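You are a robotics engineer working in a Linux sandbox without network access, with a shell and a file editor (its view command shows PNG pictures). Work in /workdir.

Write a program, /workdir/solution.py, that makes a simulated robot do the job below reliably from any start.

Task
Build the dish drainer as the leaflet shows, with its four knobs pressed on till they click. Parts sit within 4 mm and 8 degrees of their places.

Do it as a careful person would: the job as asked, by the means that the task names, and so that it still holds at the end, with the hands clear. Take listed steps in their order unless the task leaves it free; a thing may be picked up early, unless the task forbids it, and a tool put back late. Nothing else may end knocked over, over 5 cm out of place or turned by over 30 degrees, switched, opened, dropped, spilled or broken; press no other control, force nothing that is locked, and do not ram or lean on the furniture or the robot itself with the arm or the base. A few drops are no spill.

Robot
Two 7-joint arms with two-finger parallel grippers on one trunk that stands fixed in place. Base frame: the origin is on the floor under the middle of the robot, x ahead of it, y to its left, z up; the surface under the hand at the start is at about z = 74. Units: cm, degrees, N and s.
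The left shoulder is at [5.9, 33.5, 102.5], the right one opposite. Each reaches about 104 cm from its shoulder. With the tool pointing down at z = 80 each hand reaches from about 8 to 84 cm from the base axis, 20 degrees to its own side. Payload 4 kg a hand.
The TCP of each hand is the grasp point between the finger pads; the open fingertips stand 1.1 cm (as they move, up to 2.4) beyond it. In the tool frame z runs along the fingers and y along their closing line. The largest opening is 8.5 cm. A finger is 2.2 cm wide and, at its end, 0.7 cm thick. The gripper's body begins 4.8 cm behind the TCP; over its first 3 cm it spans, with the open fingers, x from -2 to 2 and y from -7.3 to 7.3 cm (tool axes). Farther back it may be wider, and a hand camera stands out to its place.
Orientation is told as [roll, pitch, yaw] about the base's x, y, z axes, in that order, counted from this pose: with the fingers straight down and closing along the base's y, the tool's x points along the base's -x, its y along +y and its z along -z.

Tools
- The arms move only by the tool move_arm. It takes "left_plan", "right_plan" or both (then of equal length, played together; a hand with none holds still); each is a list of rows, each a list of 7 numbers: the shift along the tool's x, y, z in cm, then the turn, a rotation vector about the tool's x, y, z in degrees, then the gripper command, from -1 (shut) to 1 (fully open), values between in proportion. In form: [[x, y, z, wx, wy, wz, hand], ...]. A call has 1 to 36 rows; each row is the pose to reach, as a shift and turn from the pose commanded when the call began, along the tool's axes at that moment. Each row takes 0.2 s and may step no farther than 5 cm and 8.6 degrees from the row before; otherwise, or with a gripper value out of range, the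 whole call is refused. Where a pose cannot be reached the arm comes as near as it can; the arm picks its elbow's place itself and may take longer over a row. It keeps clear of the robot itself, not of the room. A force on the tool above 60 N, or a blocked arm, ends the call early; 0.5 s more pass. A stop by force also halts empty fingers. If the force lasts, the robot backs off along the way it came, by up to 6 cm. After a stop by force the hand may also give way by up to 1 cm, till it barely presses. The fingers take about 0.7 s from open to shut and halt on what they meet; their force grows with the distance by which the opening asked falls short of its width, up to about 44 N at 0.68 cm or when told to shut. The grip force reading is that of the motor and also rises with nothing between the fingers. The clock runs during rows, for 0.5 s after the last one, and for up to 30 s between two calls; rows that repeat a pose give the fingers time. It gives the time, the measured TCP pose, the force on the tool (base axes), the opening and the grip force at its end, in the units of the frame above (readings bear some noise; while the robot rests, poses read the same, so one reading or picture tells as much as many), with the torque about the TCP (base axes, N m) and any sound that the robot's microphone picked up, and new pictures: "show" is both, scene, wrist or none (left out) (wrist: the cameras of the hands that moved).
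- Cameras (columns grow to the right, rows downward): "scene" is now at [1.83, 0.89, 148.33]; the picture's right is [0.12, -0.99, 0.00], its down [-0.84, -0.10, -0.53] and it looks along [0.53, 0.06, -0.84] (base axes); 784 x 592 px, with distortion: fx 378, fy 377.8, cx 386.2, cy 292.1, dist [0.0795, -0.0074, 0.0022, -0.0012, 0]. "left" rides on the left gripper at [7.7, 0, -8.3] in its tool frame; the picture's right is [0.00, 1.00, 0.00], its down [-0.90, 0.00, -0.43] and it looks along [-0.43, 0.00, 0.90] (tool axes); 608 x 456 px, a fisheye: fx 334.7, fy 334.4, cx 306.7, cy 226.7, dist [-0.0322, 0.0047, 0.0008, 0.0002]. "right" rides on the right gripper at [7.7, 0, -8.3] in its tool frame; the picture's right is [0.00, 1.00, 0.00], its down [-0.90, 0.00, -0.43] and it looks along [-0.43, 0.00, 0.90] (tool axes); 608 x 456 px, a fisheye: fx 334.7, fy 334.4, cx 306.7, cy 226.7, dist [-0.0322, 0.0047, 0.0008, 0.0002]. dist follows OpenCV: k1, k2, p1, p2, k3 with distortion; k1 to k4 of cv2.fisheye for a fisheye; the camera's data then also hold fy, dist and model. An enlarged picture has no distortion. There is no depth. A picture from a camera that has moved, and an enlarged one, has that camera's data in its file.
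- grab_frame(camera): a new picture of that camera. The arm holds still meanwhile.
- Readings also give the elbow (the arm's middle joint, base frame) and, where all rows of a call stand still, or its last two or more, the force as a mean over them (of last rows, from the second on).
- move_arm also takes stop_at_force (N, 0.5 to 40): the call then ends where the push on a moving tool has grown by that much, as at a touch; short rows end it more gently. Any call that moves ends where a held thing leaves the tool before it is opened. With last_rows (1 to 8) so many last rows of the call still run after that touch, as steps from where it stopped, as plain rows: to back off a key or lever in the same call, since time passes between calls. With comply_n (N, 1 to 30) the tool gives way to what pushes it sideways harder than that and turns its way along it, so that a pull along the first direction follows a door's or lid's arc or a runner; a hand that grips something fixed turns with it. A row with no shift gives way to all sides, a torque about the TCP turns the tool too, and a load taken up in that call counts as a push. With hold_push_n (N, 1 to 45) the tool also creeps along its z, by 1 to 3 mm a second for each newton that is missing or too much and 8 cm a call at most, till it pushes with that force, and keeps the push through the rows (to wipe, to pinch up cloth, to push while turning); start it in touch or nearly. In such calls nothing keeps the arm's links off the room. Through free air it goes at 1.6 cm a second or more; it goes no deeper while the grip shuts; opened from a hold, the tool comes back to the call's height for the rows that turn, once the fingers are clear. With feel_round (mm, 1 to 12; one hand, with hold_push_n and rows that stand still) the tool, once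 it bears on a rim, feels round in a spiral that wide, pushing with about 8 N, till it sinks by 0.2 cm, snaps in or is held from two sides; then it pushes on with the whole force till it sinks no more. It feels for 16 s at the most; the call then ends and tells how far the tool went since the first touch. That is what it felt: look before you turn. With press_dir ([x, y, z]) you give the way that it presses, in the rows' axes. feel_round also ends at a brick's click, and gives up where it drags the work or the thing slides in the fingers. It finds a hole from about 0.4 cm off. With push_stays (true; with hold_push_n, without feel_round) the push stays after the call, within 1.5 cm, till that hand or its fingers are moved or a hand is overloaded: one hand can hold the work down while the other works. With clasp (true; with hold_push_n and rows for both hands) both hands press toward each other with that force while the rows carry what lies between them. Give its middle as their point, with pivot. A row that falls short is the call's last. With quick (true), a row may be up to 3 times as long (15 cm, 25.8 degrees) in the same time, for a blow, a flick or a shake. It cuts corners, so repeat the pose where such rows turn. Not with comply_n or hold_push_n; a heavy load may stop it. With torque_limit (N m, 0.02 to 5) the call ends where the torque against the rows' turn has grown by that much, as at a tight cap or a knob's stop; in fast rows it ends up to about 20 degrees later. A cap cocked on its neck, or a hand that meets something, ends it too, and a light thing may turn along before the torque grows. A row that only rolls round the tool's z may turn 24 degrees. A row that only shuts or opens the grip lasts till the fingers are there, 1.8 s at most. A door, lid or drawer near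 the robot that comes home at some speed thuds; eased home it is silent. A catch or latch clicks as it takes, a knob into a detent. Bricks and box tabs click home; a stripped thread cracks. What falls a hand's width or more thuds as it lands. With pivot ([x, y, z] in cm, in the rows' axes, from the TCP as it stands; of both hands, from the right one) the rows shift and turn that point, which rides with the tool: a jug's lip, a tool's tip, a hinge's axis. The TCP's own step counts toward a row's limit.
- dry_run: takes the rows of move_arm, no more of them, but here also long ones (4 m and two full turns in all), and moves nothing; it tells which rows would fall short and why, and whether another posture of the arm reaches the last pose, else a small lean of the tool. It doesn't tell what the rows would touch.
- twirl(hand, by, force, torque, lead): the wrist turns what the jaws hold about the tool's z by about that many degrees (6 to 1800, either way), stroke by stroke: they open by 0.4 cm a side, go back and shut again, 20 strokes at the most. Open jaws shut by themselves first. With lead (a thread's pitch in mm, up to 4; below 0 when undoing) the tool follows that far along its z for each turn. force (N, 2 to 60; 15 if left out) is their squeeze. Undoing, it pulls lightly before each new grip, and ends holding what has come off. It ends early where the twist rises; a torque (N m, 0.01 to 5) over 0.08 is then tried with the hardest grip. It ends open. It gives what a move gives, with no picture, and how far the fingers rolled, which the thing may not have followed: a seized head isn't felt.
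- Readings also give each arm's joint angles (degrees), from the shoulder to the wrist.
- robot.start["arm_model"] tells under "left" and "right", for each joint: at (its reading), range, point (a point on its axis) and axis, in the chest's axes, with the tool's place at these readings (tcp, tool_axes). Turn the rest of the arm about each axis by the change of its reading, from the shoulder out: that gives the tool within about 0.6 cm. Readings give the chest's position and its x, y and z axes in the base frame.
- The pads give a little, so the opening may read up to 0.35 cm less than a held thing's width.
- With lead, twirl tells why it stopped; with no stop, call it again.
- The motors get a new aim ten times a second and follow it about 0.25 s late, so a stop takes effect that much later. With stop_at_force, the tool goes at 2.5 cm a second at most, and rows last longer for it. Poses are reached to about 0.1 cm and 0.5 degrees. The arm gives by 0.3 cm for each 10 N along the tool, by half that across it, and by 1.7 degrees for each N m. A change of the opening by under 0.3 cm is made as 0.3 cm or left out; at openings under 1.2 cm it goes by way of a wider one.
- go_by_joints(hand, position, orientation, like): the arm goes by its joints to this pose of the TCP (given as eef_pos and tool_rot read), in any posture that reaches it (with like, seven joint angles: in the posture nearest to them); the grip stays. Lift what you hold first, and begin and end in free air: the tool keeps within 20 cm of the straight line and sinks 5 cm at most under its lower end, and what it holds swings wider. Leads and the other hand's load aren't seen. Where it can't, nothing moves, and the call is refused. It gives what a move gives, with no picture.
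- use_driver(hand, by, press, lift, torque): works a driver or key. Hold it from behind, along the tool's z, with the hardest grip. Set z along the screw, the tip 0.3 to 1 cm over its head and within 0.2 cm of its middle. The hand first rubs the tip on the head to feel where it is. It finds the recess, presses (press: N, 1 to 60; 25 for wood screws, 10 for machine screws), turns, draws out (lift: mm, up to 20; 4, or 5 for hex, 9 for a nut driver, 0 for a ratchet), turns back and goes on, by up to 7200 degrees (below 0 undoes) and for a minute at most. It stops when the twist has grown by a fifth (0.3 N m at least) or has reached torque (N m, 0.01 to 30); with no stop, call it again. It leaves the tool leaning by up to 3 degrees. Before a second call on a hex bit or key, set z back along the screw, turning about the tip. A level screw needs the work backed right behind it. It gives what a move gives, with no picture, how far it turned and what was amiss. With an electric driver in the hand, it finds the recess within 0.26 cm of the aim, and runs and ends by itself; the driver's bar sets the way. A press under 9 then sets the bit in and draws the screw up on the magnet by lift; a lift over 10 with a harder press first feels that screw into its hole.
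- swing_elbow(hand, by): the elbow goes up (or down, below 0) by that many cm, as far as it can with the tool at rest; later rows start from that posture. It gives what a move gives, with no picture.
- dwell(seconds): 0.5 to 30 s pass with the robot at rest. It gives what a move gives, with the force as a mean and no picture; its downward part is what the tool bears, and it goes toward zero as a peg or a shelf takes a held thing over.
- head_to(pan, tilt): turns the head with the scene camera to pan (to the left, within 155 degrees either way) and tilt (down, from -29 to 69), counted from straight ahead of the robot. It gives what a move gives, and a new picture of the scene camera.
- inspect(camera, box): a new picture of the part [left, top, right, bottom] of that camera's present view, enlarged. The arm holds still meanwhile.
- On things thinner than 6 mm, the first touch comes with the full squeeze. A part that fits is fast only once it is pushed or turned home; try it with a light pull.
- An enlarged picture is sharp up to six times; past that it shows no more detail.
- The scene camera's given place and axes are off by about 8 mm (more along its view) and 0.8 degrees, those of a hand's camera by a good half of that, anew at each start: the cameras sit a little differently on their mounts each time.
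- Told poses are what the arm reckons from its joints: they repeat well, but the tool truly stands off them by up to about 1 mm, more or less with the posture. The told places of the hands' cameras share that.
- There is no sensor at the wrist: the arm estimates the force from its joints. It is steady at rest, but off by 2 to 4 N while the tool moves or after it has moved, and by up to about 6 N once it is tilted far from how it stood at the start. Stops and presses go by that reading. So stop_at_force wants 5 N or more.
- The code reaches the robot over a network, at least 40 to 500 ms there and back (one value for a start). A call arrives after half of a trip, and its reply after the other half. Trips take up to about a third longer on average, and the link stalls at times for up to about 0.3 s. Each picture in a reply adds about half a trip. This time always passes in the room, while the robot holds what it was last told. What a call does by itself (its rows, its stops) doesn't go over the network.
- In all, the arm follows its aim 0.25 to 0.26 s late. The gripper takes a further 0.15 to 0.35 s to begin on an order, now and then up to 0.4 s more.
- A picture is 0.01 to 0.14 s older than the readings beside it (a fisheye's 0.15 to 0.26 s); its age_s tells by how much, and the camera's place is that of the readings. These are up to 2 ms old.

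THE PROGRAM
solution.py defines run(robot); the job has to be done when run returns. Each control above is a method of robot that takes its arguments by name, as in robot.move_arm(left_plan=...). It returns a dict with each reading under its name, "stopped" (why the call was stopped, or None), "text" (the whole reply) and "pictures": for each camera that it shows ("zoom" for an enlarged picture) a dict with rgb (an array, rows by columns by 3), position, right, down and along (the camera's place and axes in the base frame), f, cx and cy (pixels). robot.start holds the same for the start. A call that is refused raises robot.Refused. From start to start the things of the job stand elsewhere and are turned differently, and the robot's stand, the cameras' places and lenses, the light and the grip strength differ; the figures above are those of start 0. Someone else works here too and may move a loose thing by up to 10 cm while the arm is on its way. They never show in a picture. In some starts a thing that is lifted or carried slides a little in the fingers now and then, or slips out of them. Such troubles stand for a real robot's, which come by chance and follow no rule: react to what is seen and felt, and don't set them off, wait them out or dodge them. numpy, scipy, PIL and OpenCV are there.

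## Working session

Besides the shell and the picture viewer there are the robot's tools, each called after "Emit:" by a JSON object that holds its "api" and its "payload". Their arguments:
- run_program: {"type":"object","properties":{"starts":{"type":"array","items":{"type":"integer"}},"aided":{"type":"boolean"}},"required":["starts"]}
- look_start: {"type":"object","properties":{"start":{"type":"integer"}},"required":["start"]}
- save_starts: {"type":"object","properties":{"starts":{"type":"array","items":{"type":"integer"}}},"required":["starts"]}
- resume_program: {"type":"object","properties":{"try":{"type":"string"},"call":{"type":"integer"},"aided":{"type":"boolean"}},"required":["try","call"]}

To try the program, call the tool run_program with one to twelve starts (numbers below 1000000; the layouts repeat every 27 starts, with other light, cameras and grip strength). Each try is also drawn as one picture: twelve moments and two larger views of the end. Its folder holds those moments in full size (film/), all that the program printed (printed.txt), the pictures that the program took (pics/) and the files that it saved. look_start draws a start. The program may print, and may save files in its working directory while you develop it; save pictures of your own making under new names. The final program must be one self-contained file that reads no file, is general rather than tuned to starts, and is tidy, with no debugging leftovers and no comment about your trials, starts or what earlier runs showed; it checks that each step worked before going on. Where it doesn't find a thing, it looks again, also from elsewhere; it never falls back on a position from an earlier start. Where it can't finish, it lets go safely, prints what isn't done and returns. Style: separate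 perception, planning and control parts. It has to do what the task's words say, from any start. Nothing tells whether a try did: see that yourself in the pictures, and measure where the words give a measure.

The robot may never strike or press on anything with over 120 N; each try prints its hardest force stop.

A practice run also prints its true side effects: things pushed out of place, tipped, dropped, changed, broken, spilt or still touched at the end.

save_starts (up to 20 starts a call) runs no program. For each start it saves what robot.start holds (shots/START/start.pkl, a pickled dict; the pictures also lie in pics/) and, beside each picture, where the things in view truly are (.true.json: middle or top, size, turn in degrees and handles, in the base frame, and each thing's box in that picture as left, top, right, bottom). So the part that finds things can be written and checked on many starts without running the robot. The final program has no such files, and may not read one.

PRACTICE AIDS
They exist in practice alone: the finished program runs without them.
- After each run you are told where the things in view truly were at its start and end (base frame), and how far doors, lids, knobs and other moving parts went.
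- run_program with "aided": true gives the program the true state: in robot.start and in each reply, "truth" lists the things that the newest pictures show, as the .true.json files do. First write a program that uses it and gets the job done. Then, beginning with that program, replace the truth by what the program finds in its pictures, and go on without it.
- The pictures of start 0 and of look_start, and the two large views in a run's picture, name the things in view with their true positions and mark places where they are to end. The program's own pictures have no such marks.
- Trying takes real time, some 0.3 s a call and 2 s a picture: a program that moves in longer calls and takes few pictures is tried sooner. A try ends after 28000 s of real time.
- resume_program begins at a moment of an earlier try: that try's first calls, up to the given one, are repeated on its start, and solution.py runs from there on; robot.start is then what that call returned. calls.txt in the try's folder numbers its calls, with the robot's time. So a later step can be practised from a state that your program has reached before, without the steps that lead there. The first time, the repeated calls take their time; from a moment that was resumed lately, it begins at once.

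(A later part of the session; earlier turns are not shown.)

Emit:
{"api": "run_program", "payload": {"starts": [108,114,115,119,122,124,125,130,131,132], "aided": true}}

```text
start 108: the program ran to its end; ended at 1126 s after 799 calls; force stops 0; side effects: none; picture: runs/020_start108/film.png
truly, at the start (base frame, cm): drip board middle [55.0, 9.8, 75.9], turned -92.0 degrees; plate hoop middle [46.1, 50.4, 79.3], turned -91.0 degrees; plate hoop middle [46.1, 45.9, 79.3], turned -91.0 degrees; plate hoop middle [46.0, 41.4, 79.3], turned -91.0 degrees; plate hoop middle [46.0, 36.9, 79.3], turned -91.0 degrees; plate hoop middle [45.9, 32.4, 79.3], turned -91.0 degrees; cutlery cup middle [62.3, 45.8, 79.4], turned 126.0 degrees; cutlery cup middle [70.9, 34.7, 76.8], turned -82.0 degrees; corner post middle [44.4, -13.5, 80.2], turned -90.0 degrees; corner post middle [51.4, -13.5, 80.2], turned -90.0 degrees; corner post middle [58.4, -13.5, 80.2], turned -90.0 degrees; corner post middle [65.4, -13.5, 80.2], turned -90.0 degrees; side rail middle [54.9, -26.0, 76.5], turned 0.0 degrees; side rail middle [54.9, -31.8, 76.5], turned 0.0 degrees; post knob middle [57.6, -36.9, 75.1], turned -11.0 degrees; post knob middle [37.5, -20.7, 75.1], turned 79.0 degrees
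truly, at the end (base frame, cm): drip board middle [55.0, 9.8, 75.9], turned -92.0 degrees; plate hoop middle [55.4, 21.6, 79.7], turned -92.0 degrees; plate hoop middle [55.4, 18.4, 79.7], turned -92.0 degrees; plate hoop middle [55.2, 15.2, 79.7], turned -92.0 degrees; plate hoop middle [55.1, 12.0, 79.7], turned -92.0 degrees; plate hoop middle [55.0, 8.8, 79.7], turned -92.0 degrees; cutlery cup middle [58.3, 1.5, 79.8], turned 77.0 degrees; cutlery cup middle [51.1, 1.6, 79.8], turned -47.0 degrees; corner post middle [46.3, 24.0, 80.6], turned -95.0 degrees; corner post middle [64.7, 23.3, 80.6], turned -46.0 degrees; corner post middle [45.3, -3.7, 80.6], turned -62.0 degrees; corner post middle [63.7, -4.3, 80.6], turned -93.0 degrees; side rail middle [64.1, 9.5, 83.9], turned -92.0 degrees; side rail middle [45.7, 10.2, 83.9], turned 88.0 degrees; post knob middle [63.7, -4.3, 85.3], turned -74.0 degrees; post knob middle [45.3, -3.7, 85.3], turned -130.0 degrees
The drainer is built, and its four knobs have clicked.
calls 799 secs 1792

start 114: the program ran to its end; ended at 1144 s after 687 calls; force stops 0; side effects: none; picture: runs/020_start114/film.png
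truly, at the start (base frame, cm): drip board middle [61.3, 8.5, 75.9], turned -88.0 degrees; plate hoop middle [51.9, 49.4, 79.3], turned -86.0 degrees; plate hoop middle [52.2, 44.9, 79.3], turned -86.0 degrees; plate hoop middle [52.5, 40.4, 79.3], turned -86.0 degrees; plate hoop middle [52.8, 35.9, 79.3], turned -86.0 degrees; plate hoop middle [53.1, 31.5, 79.3], turned -86.0 degrees; cutlery cup middle [70.3, 52.4, 79.4], turned 100.0 degrees; cutlery cup middle [66.3, 30.2, 79.4], turned 74.0 degrees; corner post middle [49.0, -13.4, 80.2], turned -90.0 degrees; corner post middle [56.0, -13.4, 80.2], turned -90.0 degrees; corner post middle [63.0, -13.3, 80.2], turned -90.0 degrees; corner post middle [70.0, -13.3, 80.2], turned -90.0 degrees; side rail middle [59.6, -25.9, 76.5], turned 0.0 degrees; side rail middle [59.7, -31.7, 76.5], turned 0.0 degrees; post knob middle [44.5, -1.6, 74.9], turned -39.0 degrees; post knob middle [46.0, 6.8, 74.9], turned -115.0 degrees
truly, at the end (base frame, cm): drip board middle [61.3, 8.5, 75.9], turned -88.0 degrees; plate hoop middle [61.0, 20.3, 79.7], turned -88.0 degrees; plate hoop middle [61.2, 17.1, 79.7], turned -88.0 degrees; plate hoop middle [61.1, 13.9, 79.7], turned -88.0 degrees; plate hoop middle [61.3, 10.7, 79.7], turned -88.0 degrees; plate hoop middle [61.4, 7.5, 79.7], turned -88.0 degrees; cutlery cup middle [58.0, 0.1, 79.8], turned 47.0 degrees; cutlery cup middle [65.2, 0.3, 79.8], turned 66.0 degrees; corner post middle [70.1, 22.6, 80.6], turned -47.0 degrees; corner post middle [51.7, 22.0, 80.6], turned -73.0 degrees; corner post middle [52.5, -5.5, 80.6], turned -25.0 degrees; corner post middle [70.9, -5.0, 80.6], turned -89.0 degrees; side rail middle [70.6, 8.7, 83.9], turned -88.0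 degrees; side rail middle [52.1, 8.3, 83.9], turned 91.0 degrees; post knob middle [70.1, 22.6, 85.3], turned 62.0 degrees; post knob middle [51.7, 22.0, 85.3], turned -10.0 degrees
Stopped because no hand reaches a knob from above. Not done: 3 x knob.
calls 687 secs 1823

start 115: the program ran to its end; ended at 1658 s after 901 calls; force stops 0; side effects: none; picture: runs/020_start115/film.png
truly, at the start (base frame, cm): drip board middle [50.9, 9.6, 75.9], turned -93.0 degrees; plate hoop middle [42.5, 50.9, 79.3], turned -91.0 degrees; plate hoop middle [42.4, 46.4, 79.3], turned -91.0 degrees; plate hoop middle [42.3, 41.9, 79.3], turned -91.0 degrees; plate hoop middle [42.2, 37.4, 79.3], turned -91.0 degrees; plate hoop middle [42.1, 32.9, 79.3], turned -91.0 degrees; cutlery cup middle [60.4, 53.4, 79.4], turned 180.0 degrees; cutlery cup middle [53.6, 33.9, 79.4], turned -63.0 degrees; corner post middle [39.4, -13.5, 80.2], turned -90.0 degrees; corner post middle [46.4, -13.5, 80.2], turned -90.0 degrees; corner post middle [53.4, -13.5, 80.2], turned -90.0 degrees; corner post middle [60.4, -13.5, 80.2], turned -90.0 degrees; side rail middle [49.9, -26.0, 76.5], turned 0.0 degrees; side rail middle [49.9, -31.8, 76.5], turned 0.0 degrees; post knob middle [43.5, -37.2, 74.9], turned -88.0 degrees; post knob middle [35.6, 10.2, 74.9], turned -92.0 degrees
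truly, at the end (base frame, cm): drip board middle [50.9, 9.6, 75.9], turned -93.0 degrees; plate hoop middle [51.6, 21.4, 79.7], turned -93.0 degrees; plate hoop middle [51.5, 18.1, 79.7], turned -93.0 degrees; plate hoop middle [51.3, 15.4, 79.7], turned -93.0 degrees; plate hoop middle [50.3, 13.8, 81.1], turned -80.0 degrees; plate hoop middle [42.1, 32.9, 79.3], turned 89.0 degrees; cutlery cup middle [54.1, 1.1, 79.8], turned 128.0 degrees; cutlery cup middle [46.8, 1.5, 79.8], turned 50.0 degrees; corner post middle [40.9, -3.7, 80.6], turned -94.0 degrees; corner post middle [42.6, 23.9, 80.6], turned -62.0 degrees; corner post middle [60.9, 22.8, 80.6], turned -65.0 degrees; corner post middle [59.3, -4.7, 80.6], turned -79.0 degrees; side rail middle [60.1, 9.0, 83.9], turned 87.0 degrees; side rail middle [41.8, 10.1, 83.9], turned 87.0 degrees; post knob middle [59.3, -4.7, 85.3], turned -119.0 degrees; post knob middle [40.9, -3.7, 85.3], turned -159.0 degrees
Stopped because a hoop lies where no hand can take it. Not done: 2 x hoop.
calls 901 secs 2710

start 119: the program ran to its end; ended at 1515 s after 945 calls; force stops 0; side effects: none; picture: runs/020_start119/film.png
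truly, at the start (base frame, cm): drip board middle [52.2, 10.4, 75.9], turned -91.0 degrees; plate hoop middle [43.6, 50.0, 79.3], turned -91.0 degrees; plate hoop middle [43.6, 45.5, 79.3], turned -91.0 degrees; plate hoop middle [43.5, 41.0, 79.3], turned -91.0 degrees; plate hoop middle [43.5, 36.5, 79.3], turned -91.0 degrees; plate hoop middle [43.5, 32.0, 79.3], turned -91.0 degrees; cutlery cup middle [45.0, 58.0, 78.2], turned 1.0 degrees; cutlery cup middle [32.3, 34.7, 78.8], turned -159.0 degrees; corner post middle [39.4, -13.5, 80.2], turned -90.0 degrees; corner post middle [46.4, -13.5, 80.2], turned -90.0 degrees; corner post middle [53.4, -13.5, 80.2], turned -90.0 degrees; corner post middle [60.4, -13.5, 80.2], turned -90.0 degrees; side rail middle [49.9, -26.0, 76.5], turned 0.0 degrees; side rail middle [49.9, -31.8, 76.5], turned 0.0 degrees; post knob middle [36.1, -20.5, 76.1], turned 142.0 degrees; post knob middle [34.6, -5.4, 74.9], turned -11.0 degrees
truly, at the end (base frame, cm): drip board middle [52.2, 10.4, 75.9], turned -91.0 degrees; plate hoop middle [52.4, 22.2, 79.7], turned -91.0 degrees; plate hoop middle [52.4, 19.0, 79.7], turned -91.0 degrees; plate hoop middle [52.3, 15.8, 79.7], turned -91.0 degrees; plate hoop middle [52.3, 12.6, 79.7], turned -90.0 degrees; plate hoop middle [52.2, 9.4, 79.7], turned -91.0 degrees; cutlery cup middle [55.7, 2.1, 79.8], turned -54.0 degrees; cutlery cup middle [48.5, 2.2, 79.8], turned -122.0 degrees; corner post middle [43.2, 24.3, 80.6], turned -61.0 degrees; corner post middle [61.6, 24.1, 80.6], turned -45.0 degrees; corner post middle [61.2, -3.5, 80.6], turned -88.0 degrees; corner post middle [42.8, -3.2, 80.6], turned -62.0 degrees; side rail middle [61.4, 10.3, 83.9], turned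 -91.0 degrees; side rail middle [43.0, 10.6, 83.9], turned 89.0 degrees; post knob middle [43.2, 24.3, 85.3], turned -170.0 degrees; post knob middle [61.6, 24.1, 85.3], turned 48.0 degrees
The drainer is built, and its four knobs have clicked.
calls 945 secs 2835

start 122: the program ran to its end; ended at 1499 s after 1006 calls; force stops 0; side effects: none; picture: runs/020_start122/film.png
truly, at the start (base frame, cm): drip board middle [52.9, 10.2, 75.9], turned -87.0 degrees; plate hoop middle [39.4, 51.3, 79.3], turned -89.0 degrees; plate hoop middle [39.5, 46.8, 79.3], turned -89.0 degrees; plate hoop middle [39.6, 42.3, 79.3], turned -89.0 degrees; plate hoop middle [39.7, 37.8, 79.3], turned -89.0 degrees; plate hoop middle [39.9, 33.3, 79.3], turned -89.0 degrees; cutlery cup middle [56.9, 45.8, 79.4], turned -107.0 degrees; cutlery cup middle [32.6, 57.7, 78.2], turned 52.0 degrees; corner post middle [39.4, -13.5, 80.2], turned -90.0 degrees; corner post middle [46.4, -13.5, 80.2], turned -90.0 degrees; corner post middle [53.4, -13.5, 80.2], turned -90.0 degrees; corner post middle [60.4, -13.5, 80.2], turned -90.0 degrees; side rail middle [49.9, -26.0, 76.5], turned 0.0 degrees; side rail middle [49.9, -31.8, 76.5], turned 0.0 degrees; post knob middle [30.3, 4.1, 74.9], turned 129.0 degrees; post knob middle [55.0, -37.4, 74.9], turned -170.0 degrees
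truly, at the end (base frame, cm): drip board middle [52.9, 10.2, 75.9], turned -87.0 degrees; plate hoop middle [52.2, 21.9, 79.7], turned -87.0 degrees; plate hoop middle [52.4, 18.8, 79.7], turned -87.0 degrees; plate hoop middle [52.6, 15.6, 79.7], turned -87.0 degrees; plate hoop middle [52.8, 12.3, 79.7], turned -87.0 degrees; plate hoop middle [53.0, 9.2, 79.7], turned 93.0 degrees; cutlery cup middle [49.7, 1.8, 79.8], turned -143.0 degrees; cutlery cup middle [56.9, 2.1, 79.8], turned -7.0 degrees; corner post middle [44.4, -4.1, 80.6], turned -87.0 degrees; corner post middle [43.0, 23.5, 80.6], turned -72.0 degrees; corner post middle [61.4, 24.4, 80.6], turned -67.0 degrees; corner post middle [62.8, -3.1, 80.6], turned -88.0 degrees; side rail middle [62.0, 10.7, 83.9], turned -87.0 degrees; side rail middle [43.7, 9.7, 83.9], turned 93.0 degrees; post knob middle [43.0, 23.5, 85.3], turned -148.0 degrees; post knob middle [62.8, -3.1, 85.3], turned 148.0 degrees
The drainer is built, and its four knobs have clicked.
calls 1006 secs 2553

start 124: the program ran to its end; ended at 1113 s after 782 calls; force stops 0; side effects: none; picture: runs/020_start124/film.png
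truly, at the start (base frame, cm): drip board middle [51.3, -5.6, 75.9], turned -92.0 degrees; plate hoop middle [41.3, 36.3, 79.3], turned -90.0 degrees; plate hoop middle [41.2, 31.8, 79.3], turned -90.0 degrees; plate hoop middle [41.2, 27.3, 79.3], turned -90.0 degrees; plate hoop middle [41.2, 22.8, 79.3], turned -90.0 degrees; plate hoop middle [41.2, 18.3, 79.3], turned -90.0 degrees; cutlery cup middle [55.2, 43.1, 78.8], turned 124.0 degrees; cutlery cup middle [41.3, 43.1, 78.8], turned -132.0 degrees; corner post middle [39.4, -28.5, 80.2], turned -90.0 degrees; corner post middle [46.4, -28.5, 80.2], turned -90.0 degrees; corner post middle [53.4, -28.5, 80.2], turned -90.0 degrees; corner post middle [60.4, -28.5, 80.2], turned -90.0 degrees; side rail middle [49.9, -41.0, 76.5], turned 0.0 degrees; side rail middle [49.9, -46.8, 76.5], turned 0.0 degrees; post knob middle [44.1, -54.2, 74.9], turned 70.0 degrees; post knob middle [31.8, -14.4, 74.9], turned 169.0 degrees
truly, at the end (base frame, cm): drip board middle [51.3, -5.6, 75.9], turned -92.0 degrees; plate hoop middle [51.8, 6.2, 79.7], turned -92.0 degrees; plate hoop middle [51.7, 3.0, 79.7], turned -92.0 degrees; plate hoop middle [51.5, -0.2, 79.7], turned -92.0 degrees; plate hoop middle [51.4, -3.4, 79.7], turned -92.0 degrees; plate hoop middle [51.3, -6.6, 79.7], turned -92.0 degrees; cutlery cup middle [47.4, -13.8, 79.8], turned 84.0 degrees; cutlery cup middle [54.6, -14.1, 79.8], turned 167.0 degrees; corner post middle [41.7, -19.1, 80.6], turned -78.0 degrees; corner post middle [42.6, 8.5, 80.6], turned -63.0 degrees; corner post middle [60.1, -19.7, 80.6], turned -94.0 degrees; corner post middle [61.0, 7.9, 80.6], turned -62.0 degrees; side rail middle [42.1, -5.3, 83.9],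 turned 88.0 degrees; side rail middle [60.5, -5.8, 83.9], turned 88.0 degrees; post knob middle [41.7, -19.1, 85.3], turned 112.0 degrees; post knob middle [61.0, 7.9, 85.3], turned -140.0 degrees
The drainer is built, and its four knobs have clicked.
calls 782 secs 1828

start 125: the program ran to its end; ended at 750 s after 432 calls; force stops 0; side effects: none; picture: runs/020_start125/film.png
truly, at the start (base frame, cm): drip board middle [60.1, 3.5, 75.9], turned -88.0 degrees; plate hoop middle [49.9, 43.5, 79.3], turned -88.0 degrees; plate hoop middle [50.1, 39.0, 79.3], turned -88.0 degrees; plate hoop middle [50.2, 34.5, 79.3], turned -88.0 degrees; plate hoop middle [50.3, 30.0, 79.3], turned -88.0 degrees; plate hoop middle [50.5, 25.5, 79.3], turned -88.0 degrees; cutlery cup middle [47.6, 53.3, 78.2], turned -110.0 degrees; cutlery cup middle [68.1, 30.9, 79.4], turned -75.0 degrees; corner post middle [49.4, -18.5, 80.2], turned -90.0 degrees; corner post middle [56.4, -18.5, 80.2], turned -90.0 degrees; corner post middle [63.4, -18.5, 80.2], turned -90.0 degrees; corner post middle [70.4, -18.5, 80.2], turned -90.0 degrees; side rail middle [59.9, -31.0, 76.5], turned 0.0 degrees; side rail middle [59.9, -36.8, 76.5], turned 0.0 degrees; post knob middle [44.5, -5.2, 74.9], turned -125.0 degrees; post knob middle [60.5, -42.4, 75.1], turned 1.0 degrees
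truly, at the end (base frame, cm): drip board middle [60.1, 3.5, 75.9], turned -88.0 degrees; plate hoop middle [59.7, 15.2, 79.7], turned -88.0 degrees; plate hoop middle [59.9, 12.0, 79.7], turned -88.0 degrees; plate hoop middle [60.0, 9.3, 79.7], turned 92.0 degrees; plate hoop middle [60.1, 5.6, 79.7], turned -88.0 degrees; plate hoop middle [60.1, 2.9, 79.7], turned -88.0 degrees; cutlery cup middle [64.0, -4.8, 79.8], turned 92.0 degrees; cutlery cup middle [56.9, -4.9, 79.8], turned -130.0 degrees; corner post middle [61.1, 7.4, 80.6], turned -137.0 degrees; corner post middle [56.4, -18.5, 80.2], turned -90.0 degrees; corner post middle [63.4, -18.5, 80.2], turned -90.0 degrees; corner post middle [70.4, -18.5, 80.2], turned -90.0 degrees; side rail middle [59.9, -31.0, 76.5], turned 0.0 degrees; side rail middle [59.9, -36.8, 76.5], turned 0.0 degrees; post knob middle [44.5, -5.2, 74.9], turned -125.0 degrees; post knob middle [60.5, -42.4, 75.1], turned 1.0 degrees
Stopped because a hoop lies where no hand can take it. Not done: 2 x hoop, 4 x post, 2 x rail, 4 x knob.
calls 432 secs 1423

start 130: the program ran to its end; ended at 1852 s after 892 calls; force stops 0; side effects: drainer knob on the floor; picture: runs/020_start130/film.png
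truly, at the start (base frame, cm): drip board middle [51.2, -2.3, 75.9], turned -89.0 degrees; plate hoop middle [43.1, 40.2, 79.3], turned -91.0 degrees; plate hoop middle [43.0, 35.7, 79.3], turned -91.0 degrees; plate hoop middle [42.9, 31.2, 79.3], turned -91.0 degrees; plate hoop middle [42.8, 26.7, 79.3], turned -91.0 degrees; plate hoop middle [42.7, 22.2, 79.3], turned -91.0 degrees; cutlery cup middle [56.7, 40.6, 79.4], turned 40.0 degrees; cutlery cup middle [55.8, 20.2, 79.4], turned 64.0 degrees; corner post middle [39.4, -23.5, 80.2], turned -90.0 degrees; corner post middle [46.4, -23.5, 80.2], turned -90.0 degrees; corner post middle [53.4, -23.5, 80.2], turned -90.0 degrees; corner post middle [60.4, -23.5, 80.2], turned -90.0 degrees; side rail middle [49.9, -36.0, 76.5], turned 0.0 degrees; side rail middle [49.9, -41.8, 76.5], turned 0.0 degrees; post knob middle [36.8, -5.2, 74.9], turned -94.0 degrees; post knob middle [33.5, -11.1, 74.9], turned -156.0 degrees
truly, at the end (base frame, cm): drip board middle [51.2, -2.3, 75.9], turned -89.0 degrees; plate hoop middle [51.2, 9.5, 79.7], turned -89.0 degrees; plate hoop middle [51.2, 6.3, 79.7], turned -89.0 degrees; plate hoop middle [51.2, 3.1, 79.7], turned -89.0 degrees; plate hoop middle [51.3, 0.6, 79.6], turned -89.0 degrees; plate hoop middle [51.3, -2.8, 79.7], turned -89.0 degrees; cutlery cup middle [55.0, -10.4, 79.8], turned -1.0 degrees; cutlery cup middle [47.7, -10.6, 79.8], turned -97.0 degrees; corner post middle [60.3, 11.7, 80.6], turned -60.0 degrees; corner post middle [42.0, 11.5, 80.6], turned -60.0 degrees; corner post middle [60.6, -16.0, 80.6], turned -89.0 degrees; corner post middle [42.2, -16.2, 80.6], turned -71.0 degrees; side rail middle [60.5, -2.2, 83.9], turned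 91.0 degrees; side rail middle [42.1, -2.3, 83.9], turned 91.0 degrees; post knob middle [36.8, -5.2, 74.9], turned -94.0 degrees; post knob middle [33.5, -11.1, 74.9], turned -156.0 degrees
Stopped because a knob is nowhere to be seen. Not done: 4 x knob.
calls 892 secs 2885

start 131: the program ran to its end; ended at 1175 s after 810 calls; force stops 0; side effects: none; picture: runs/020_start131/film.png
truly, at the start (base frame, cm): drip board middle [51.2, -1.6, 75.9], turned -88.0 degrees; plate hoop middle [42.2, 38.1, 79.3], turned -84.0 degrees; plate hoop middle [42.7, 33.6, 79.3], turned -84.0 degrees; plate hoop middle [43.1, 29.1, 79.3], turned -84.0 degrees; plate hoop middle [43.5, 24.6, 79.3], turned -84.0 degrees; plate hoop middle [44.0, 20.2, 79.3], turned -84.0 degrees; cutlery cup middle [60.6, 27.9, 79.4], turned -54.0 degrees; cutlery cup middle [42.7, 45.4, 78.2], turned -99.0 degrees; corner post middle [39.6, -24.0, 80.2], turned -88.0 degrees; corner post middle [46.6, -23.8, 80.2], turned -88.0 degrees; corner post middle [53.6, -23.6, 80.2], turned -88.0 degrees; corner post middle [60.6, -23.4, 80.2], turned -88.0 degrees; side rail middle [50.4, -36.2, 76.5], turned 2.0 degrees; side rail middle [50.6, -42.0, 76.5], turned 2.0 degrees; post knob middle [36.5, -10.5, 74.9], turned 120.0 degrees; post knob middle [62.1, -27.9, 76.1], turned -64.0 degrees
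truly, at the end (base frame, cm): drip board middle [51.2, -1.6, 75.9], turned -88.0 degrees; plate hoop middle [50.7, 10.2, 79.7], turned -88.0 degrees; plate hoop middle [50.8, 7.0, 79.7], turned -87.0 degrees; plate hoop middle [51.0, 3.8, 79.7], turned -87.0 degrees; plate hoop middle [51.1, 0.6, 79.7], turned -88.0 degrees; plate hoop middle [51.2, -2.6, 79.7], turned -87.0 degrees; cutlery cup middle [47.9, -10.2, 79.8], turned -20.0 degrees; cutlery cup middle [55.1, -9.7, 79.8], turned -142.0 degrees; corner post middle [59.8, 12.6, 80.6], turned -43.0 degrees; corner post middle [41.4, 11.8, 80.6], turned -57.0 degrees; corner post middle [42.6, -15.8, 80.6], turned -73.0 degrees; corner post middle [61.0, -15.0, 80.6], turned -77.0 degrees; side rail middle [42.0, -2.0, 83.9], turned 93.0 degrees; side rail middle [60.5, -1.1, 83.9], turned 93.0 degrees; post knob middle [59.8, 12.6, 85.3], turned -126.0 degrees; post knob middle [41.4, 11.8, 85.3], turned -72.0 degrees
The drainer is built, and its four knobs have clicked.
calls 810 secs 1946

start 132: the program ran to its end; ended at 1952 s after 1005 calls; force stops 0; side effects: none; picture: runs/020_start132/film.png
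truly, at the start (base frame, cm): drip board middle [54.8, 8.6, 75.9], turned -87.0 degrees; plate hoop middle [48.1, 51.7, 79.3], turned -93.0 degrees; plate hoop middle [47.9, 47.2, 79.3], turned -93.0 degrees; plate hoop middle [47.6, 42.7, 79.3], turned -93.0 degrees; plate hoop middle [47.4, 38.2, 79.3], turned -93.0 degrees; plate hoop middle [47.2, 33.7, 79.3], turned -93.0 degrees; cutlery cup middle [58.2, 51.8, 79.4], turned 85.0 degrees; cutlery cup middle [59.5, 31.9, 79.4], turned -156.0 degrees; corner post middle [44.4, -13.5, 80.2], turned -90.0 degrees; corner post middle [51.4, -13.5, 80.2], turned -90.0 degrees; corner post middle [58.4, -13.5, 80.2], turned -90.0 degrees; corner post middle [65.4, -13.5, 80.2], turned -90.0 degrees; side rail middle [54.9, -26.0, 76.5], turned 0.0 degrees; side rail middle [54.9, -31.8, 76.5], turned 0.0 degrees; post knob middle [74.3, -16.0, 74.9], turned -111.0 degrees; post knob middle [39.1, -17.4, 76.1], turned -70.0 degrees
truly, at the end (base frame, cm): drip board middle [54.8, 8.6, 75.9], turned -87.0 degrees; plate hoop middle [54.1, 20.4, 79.7], turned -87.0 degrees; plate hoop middle [54.4, 17.2, 79.7], turned -87.0 degrees; plate hoop middle [54.5, 13.9, 79.7], turned -87.0 degrees; plate hoop middle [54.6, 11.3, 79.7], turned -87.0 degrees; plate hoop middle [54.8, 7.6, 79.7], turned -87.0 degrees; cutlery cup middle [51.6, 0.1, 79.8], turned 6.0 degrees; cutlery cup middle [58.9, 0.4, 79.8], turned 180.0 degrees; corner post middle [44.9, 21.9, 80.6], turned -72.0 degrees; corner post middle [63.3, 22.8, 80.6], turned -54.0 degrees; corner post middle [46.3, -5.6, 80.6], turned -71.0 degrees; corner post middle [64.7, -4.6, 80.6], turned -87.0 degrees; side rail middle [63.9, 9.1, 83.9], turned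 -87.0 degrees; side rail middle [45.5, 8.2, 83.9], turned 93.0 degrees; post knob middle [74.3, -16.0, 74.9], turned -111.0 degrees; post knob middle [63.3, 22.8, 85.3], turned -35.0 degrees
Stopped because a hoop lies where no hand can take it. Not done: 1 x hoop, 3 x knob.
calls 1005 secs 3757
```

```bash
cd /workdir; ls; wc -l src/*; cat dev/build.sh; cat dev/odd.sh; ls runs | tail -30
```

```text
dev
pics
runs
shots
solution.py
src
start0
    24 src/00_head.py
   161 src/10_geometry.py
   248 src/20_models.py
   159 src/25_scene.py
   356 src/30_vision.py
   174 src/40_finding.py
   271 src/50_motion.py
   397 src/55_grips.py
   207 src/70_rig.py
   276 src/75_looking.py
   199 src/80_handling.py
   137 src/90_job.py
  2609 total
#!/bin/bash
# build.sh [final | dev "python lines to set CFG"]
cd /workdir
python - "$@" <<'P'
import sys,glob
s='\n\n'.join(open(f).read().rstrip('\n')+'\n' for f in sorted(glob.glob('src/*.py')))
if sys.argv[1]!='final': s+='\n\n'+open('dev/hooks.py').read().replace('#CFG\n',(sys.argv[2] if len(sys.argv)>2 else '')+'\n')
open('solution.py','w').write(s); compile(s,'solution.py','exec')
P
python -m pyflakes solution.py 2>/dev/null | head
#!/bin/bash
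# odd.sh run: unusual events only
awk -v a=${2:-0} -v b=${3:-99999} '$1>=a && $1<=b' runs/$1/out.txt | grep -E '!!|confirm = False|insert = False|gone|d0\.0 cost|find |heard: .*pop|give_up|press_home|make_room|free |Trace|Error|leant|fall short|out of reach|blocked' | sed -E 's/ +/ /g; s/tilt 0\.[0-9] //' | cut -c1-${W:-170}
017_start0
017_start13
018_start1
018_start25
018_start26
018_start45
018_start48
018_start60
018_start67
018_start68
018_start8
018_start9
019_start12
019_start19
019_start2
019_start20
019_start3
019_start4
019_start45
019_start5
020_start108
020_start114
020_start115
020_start119
020_start122
020_start124
020_start125
020_start130
020_start131
020_start132
```

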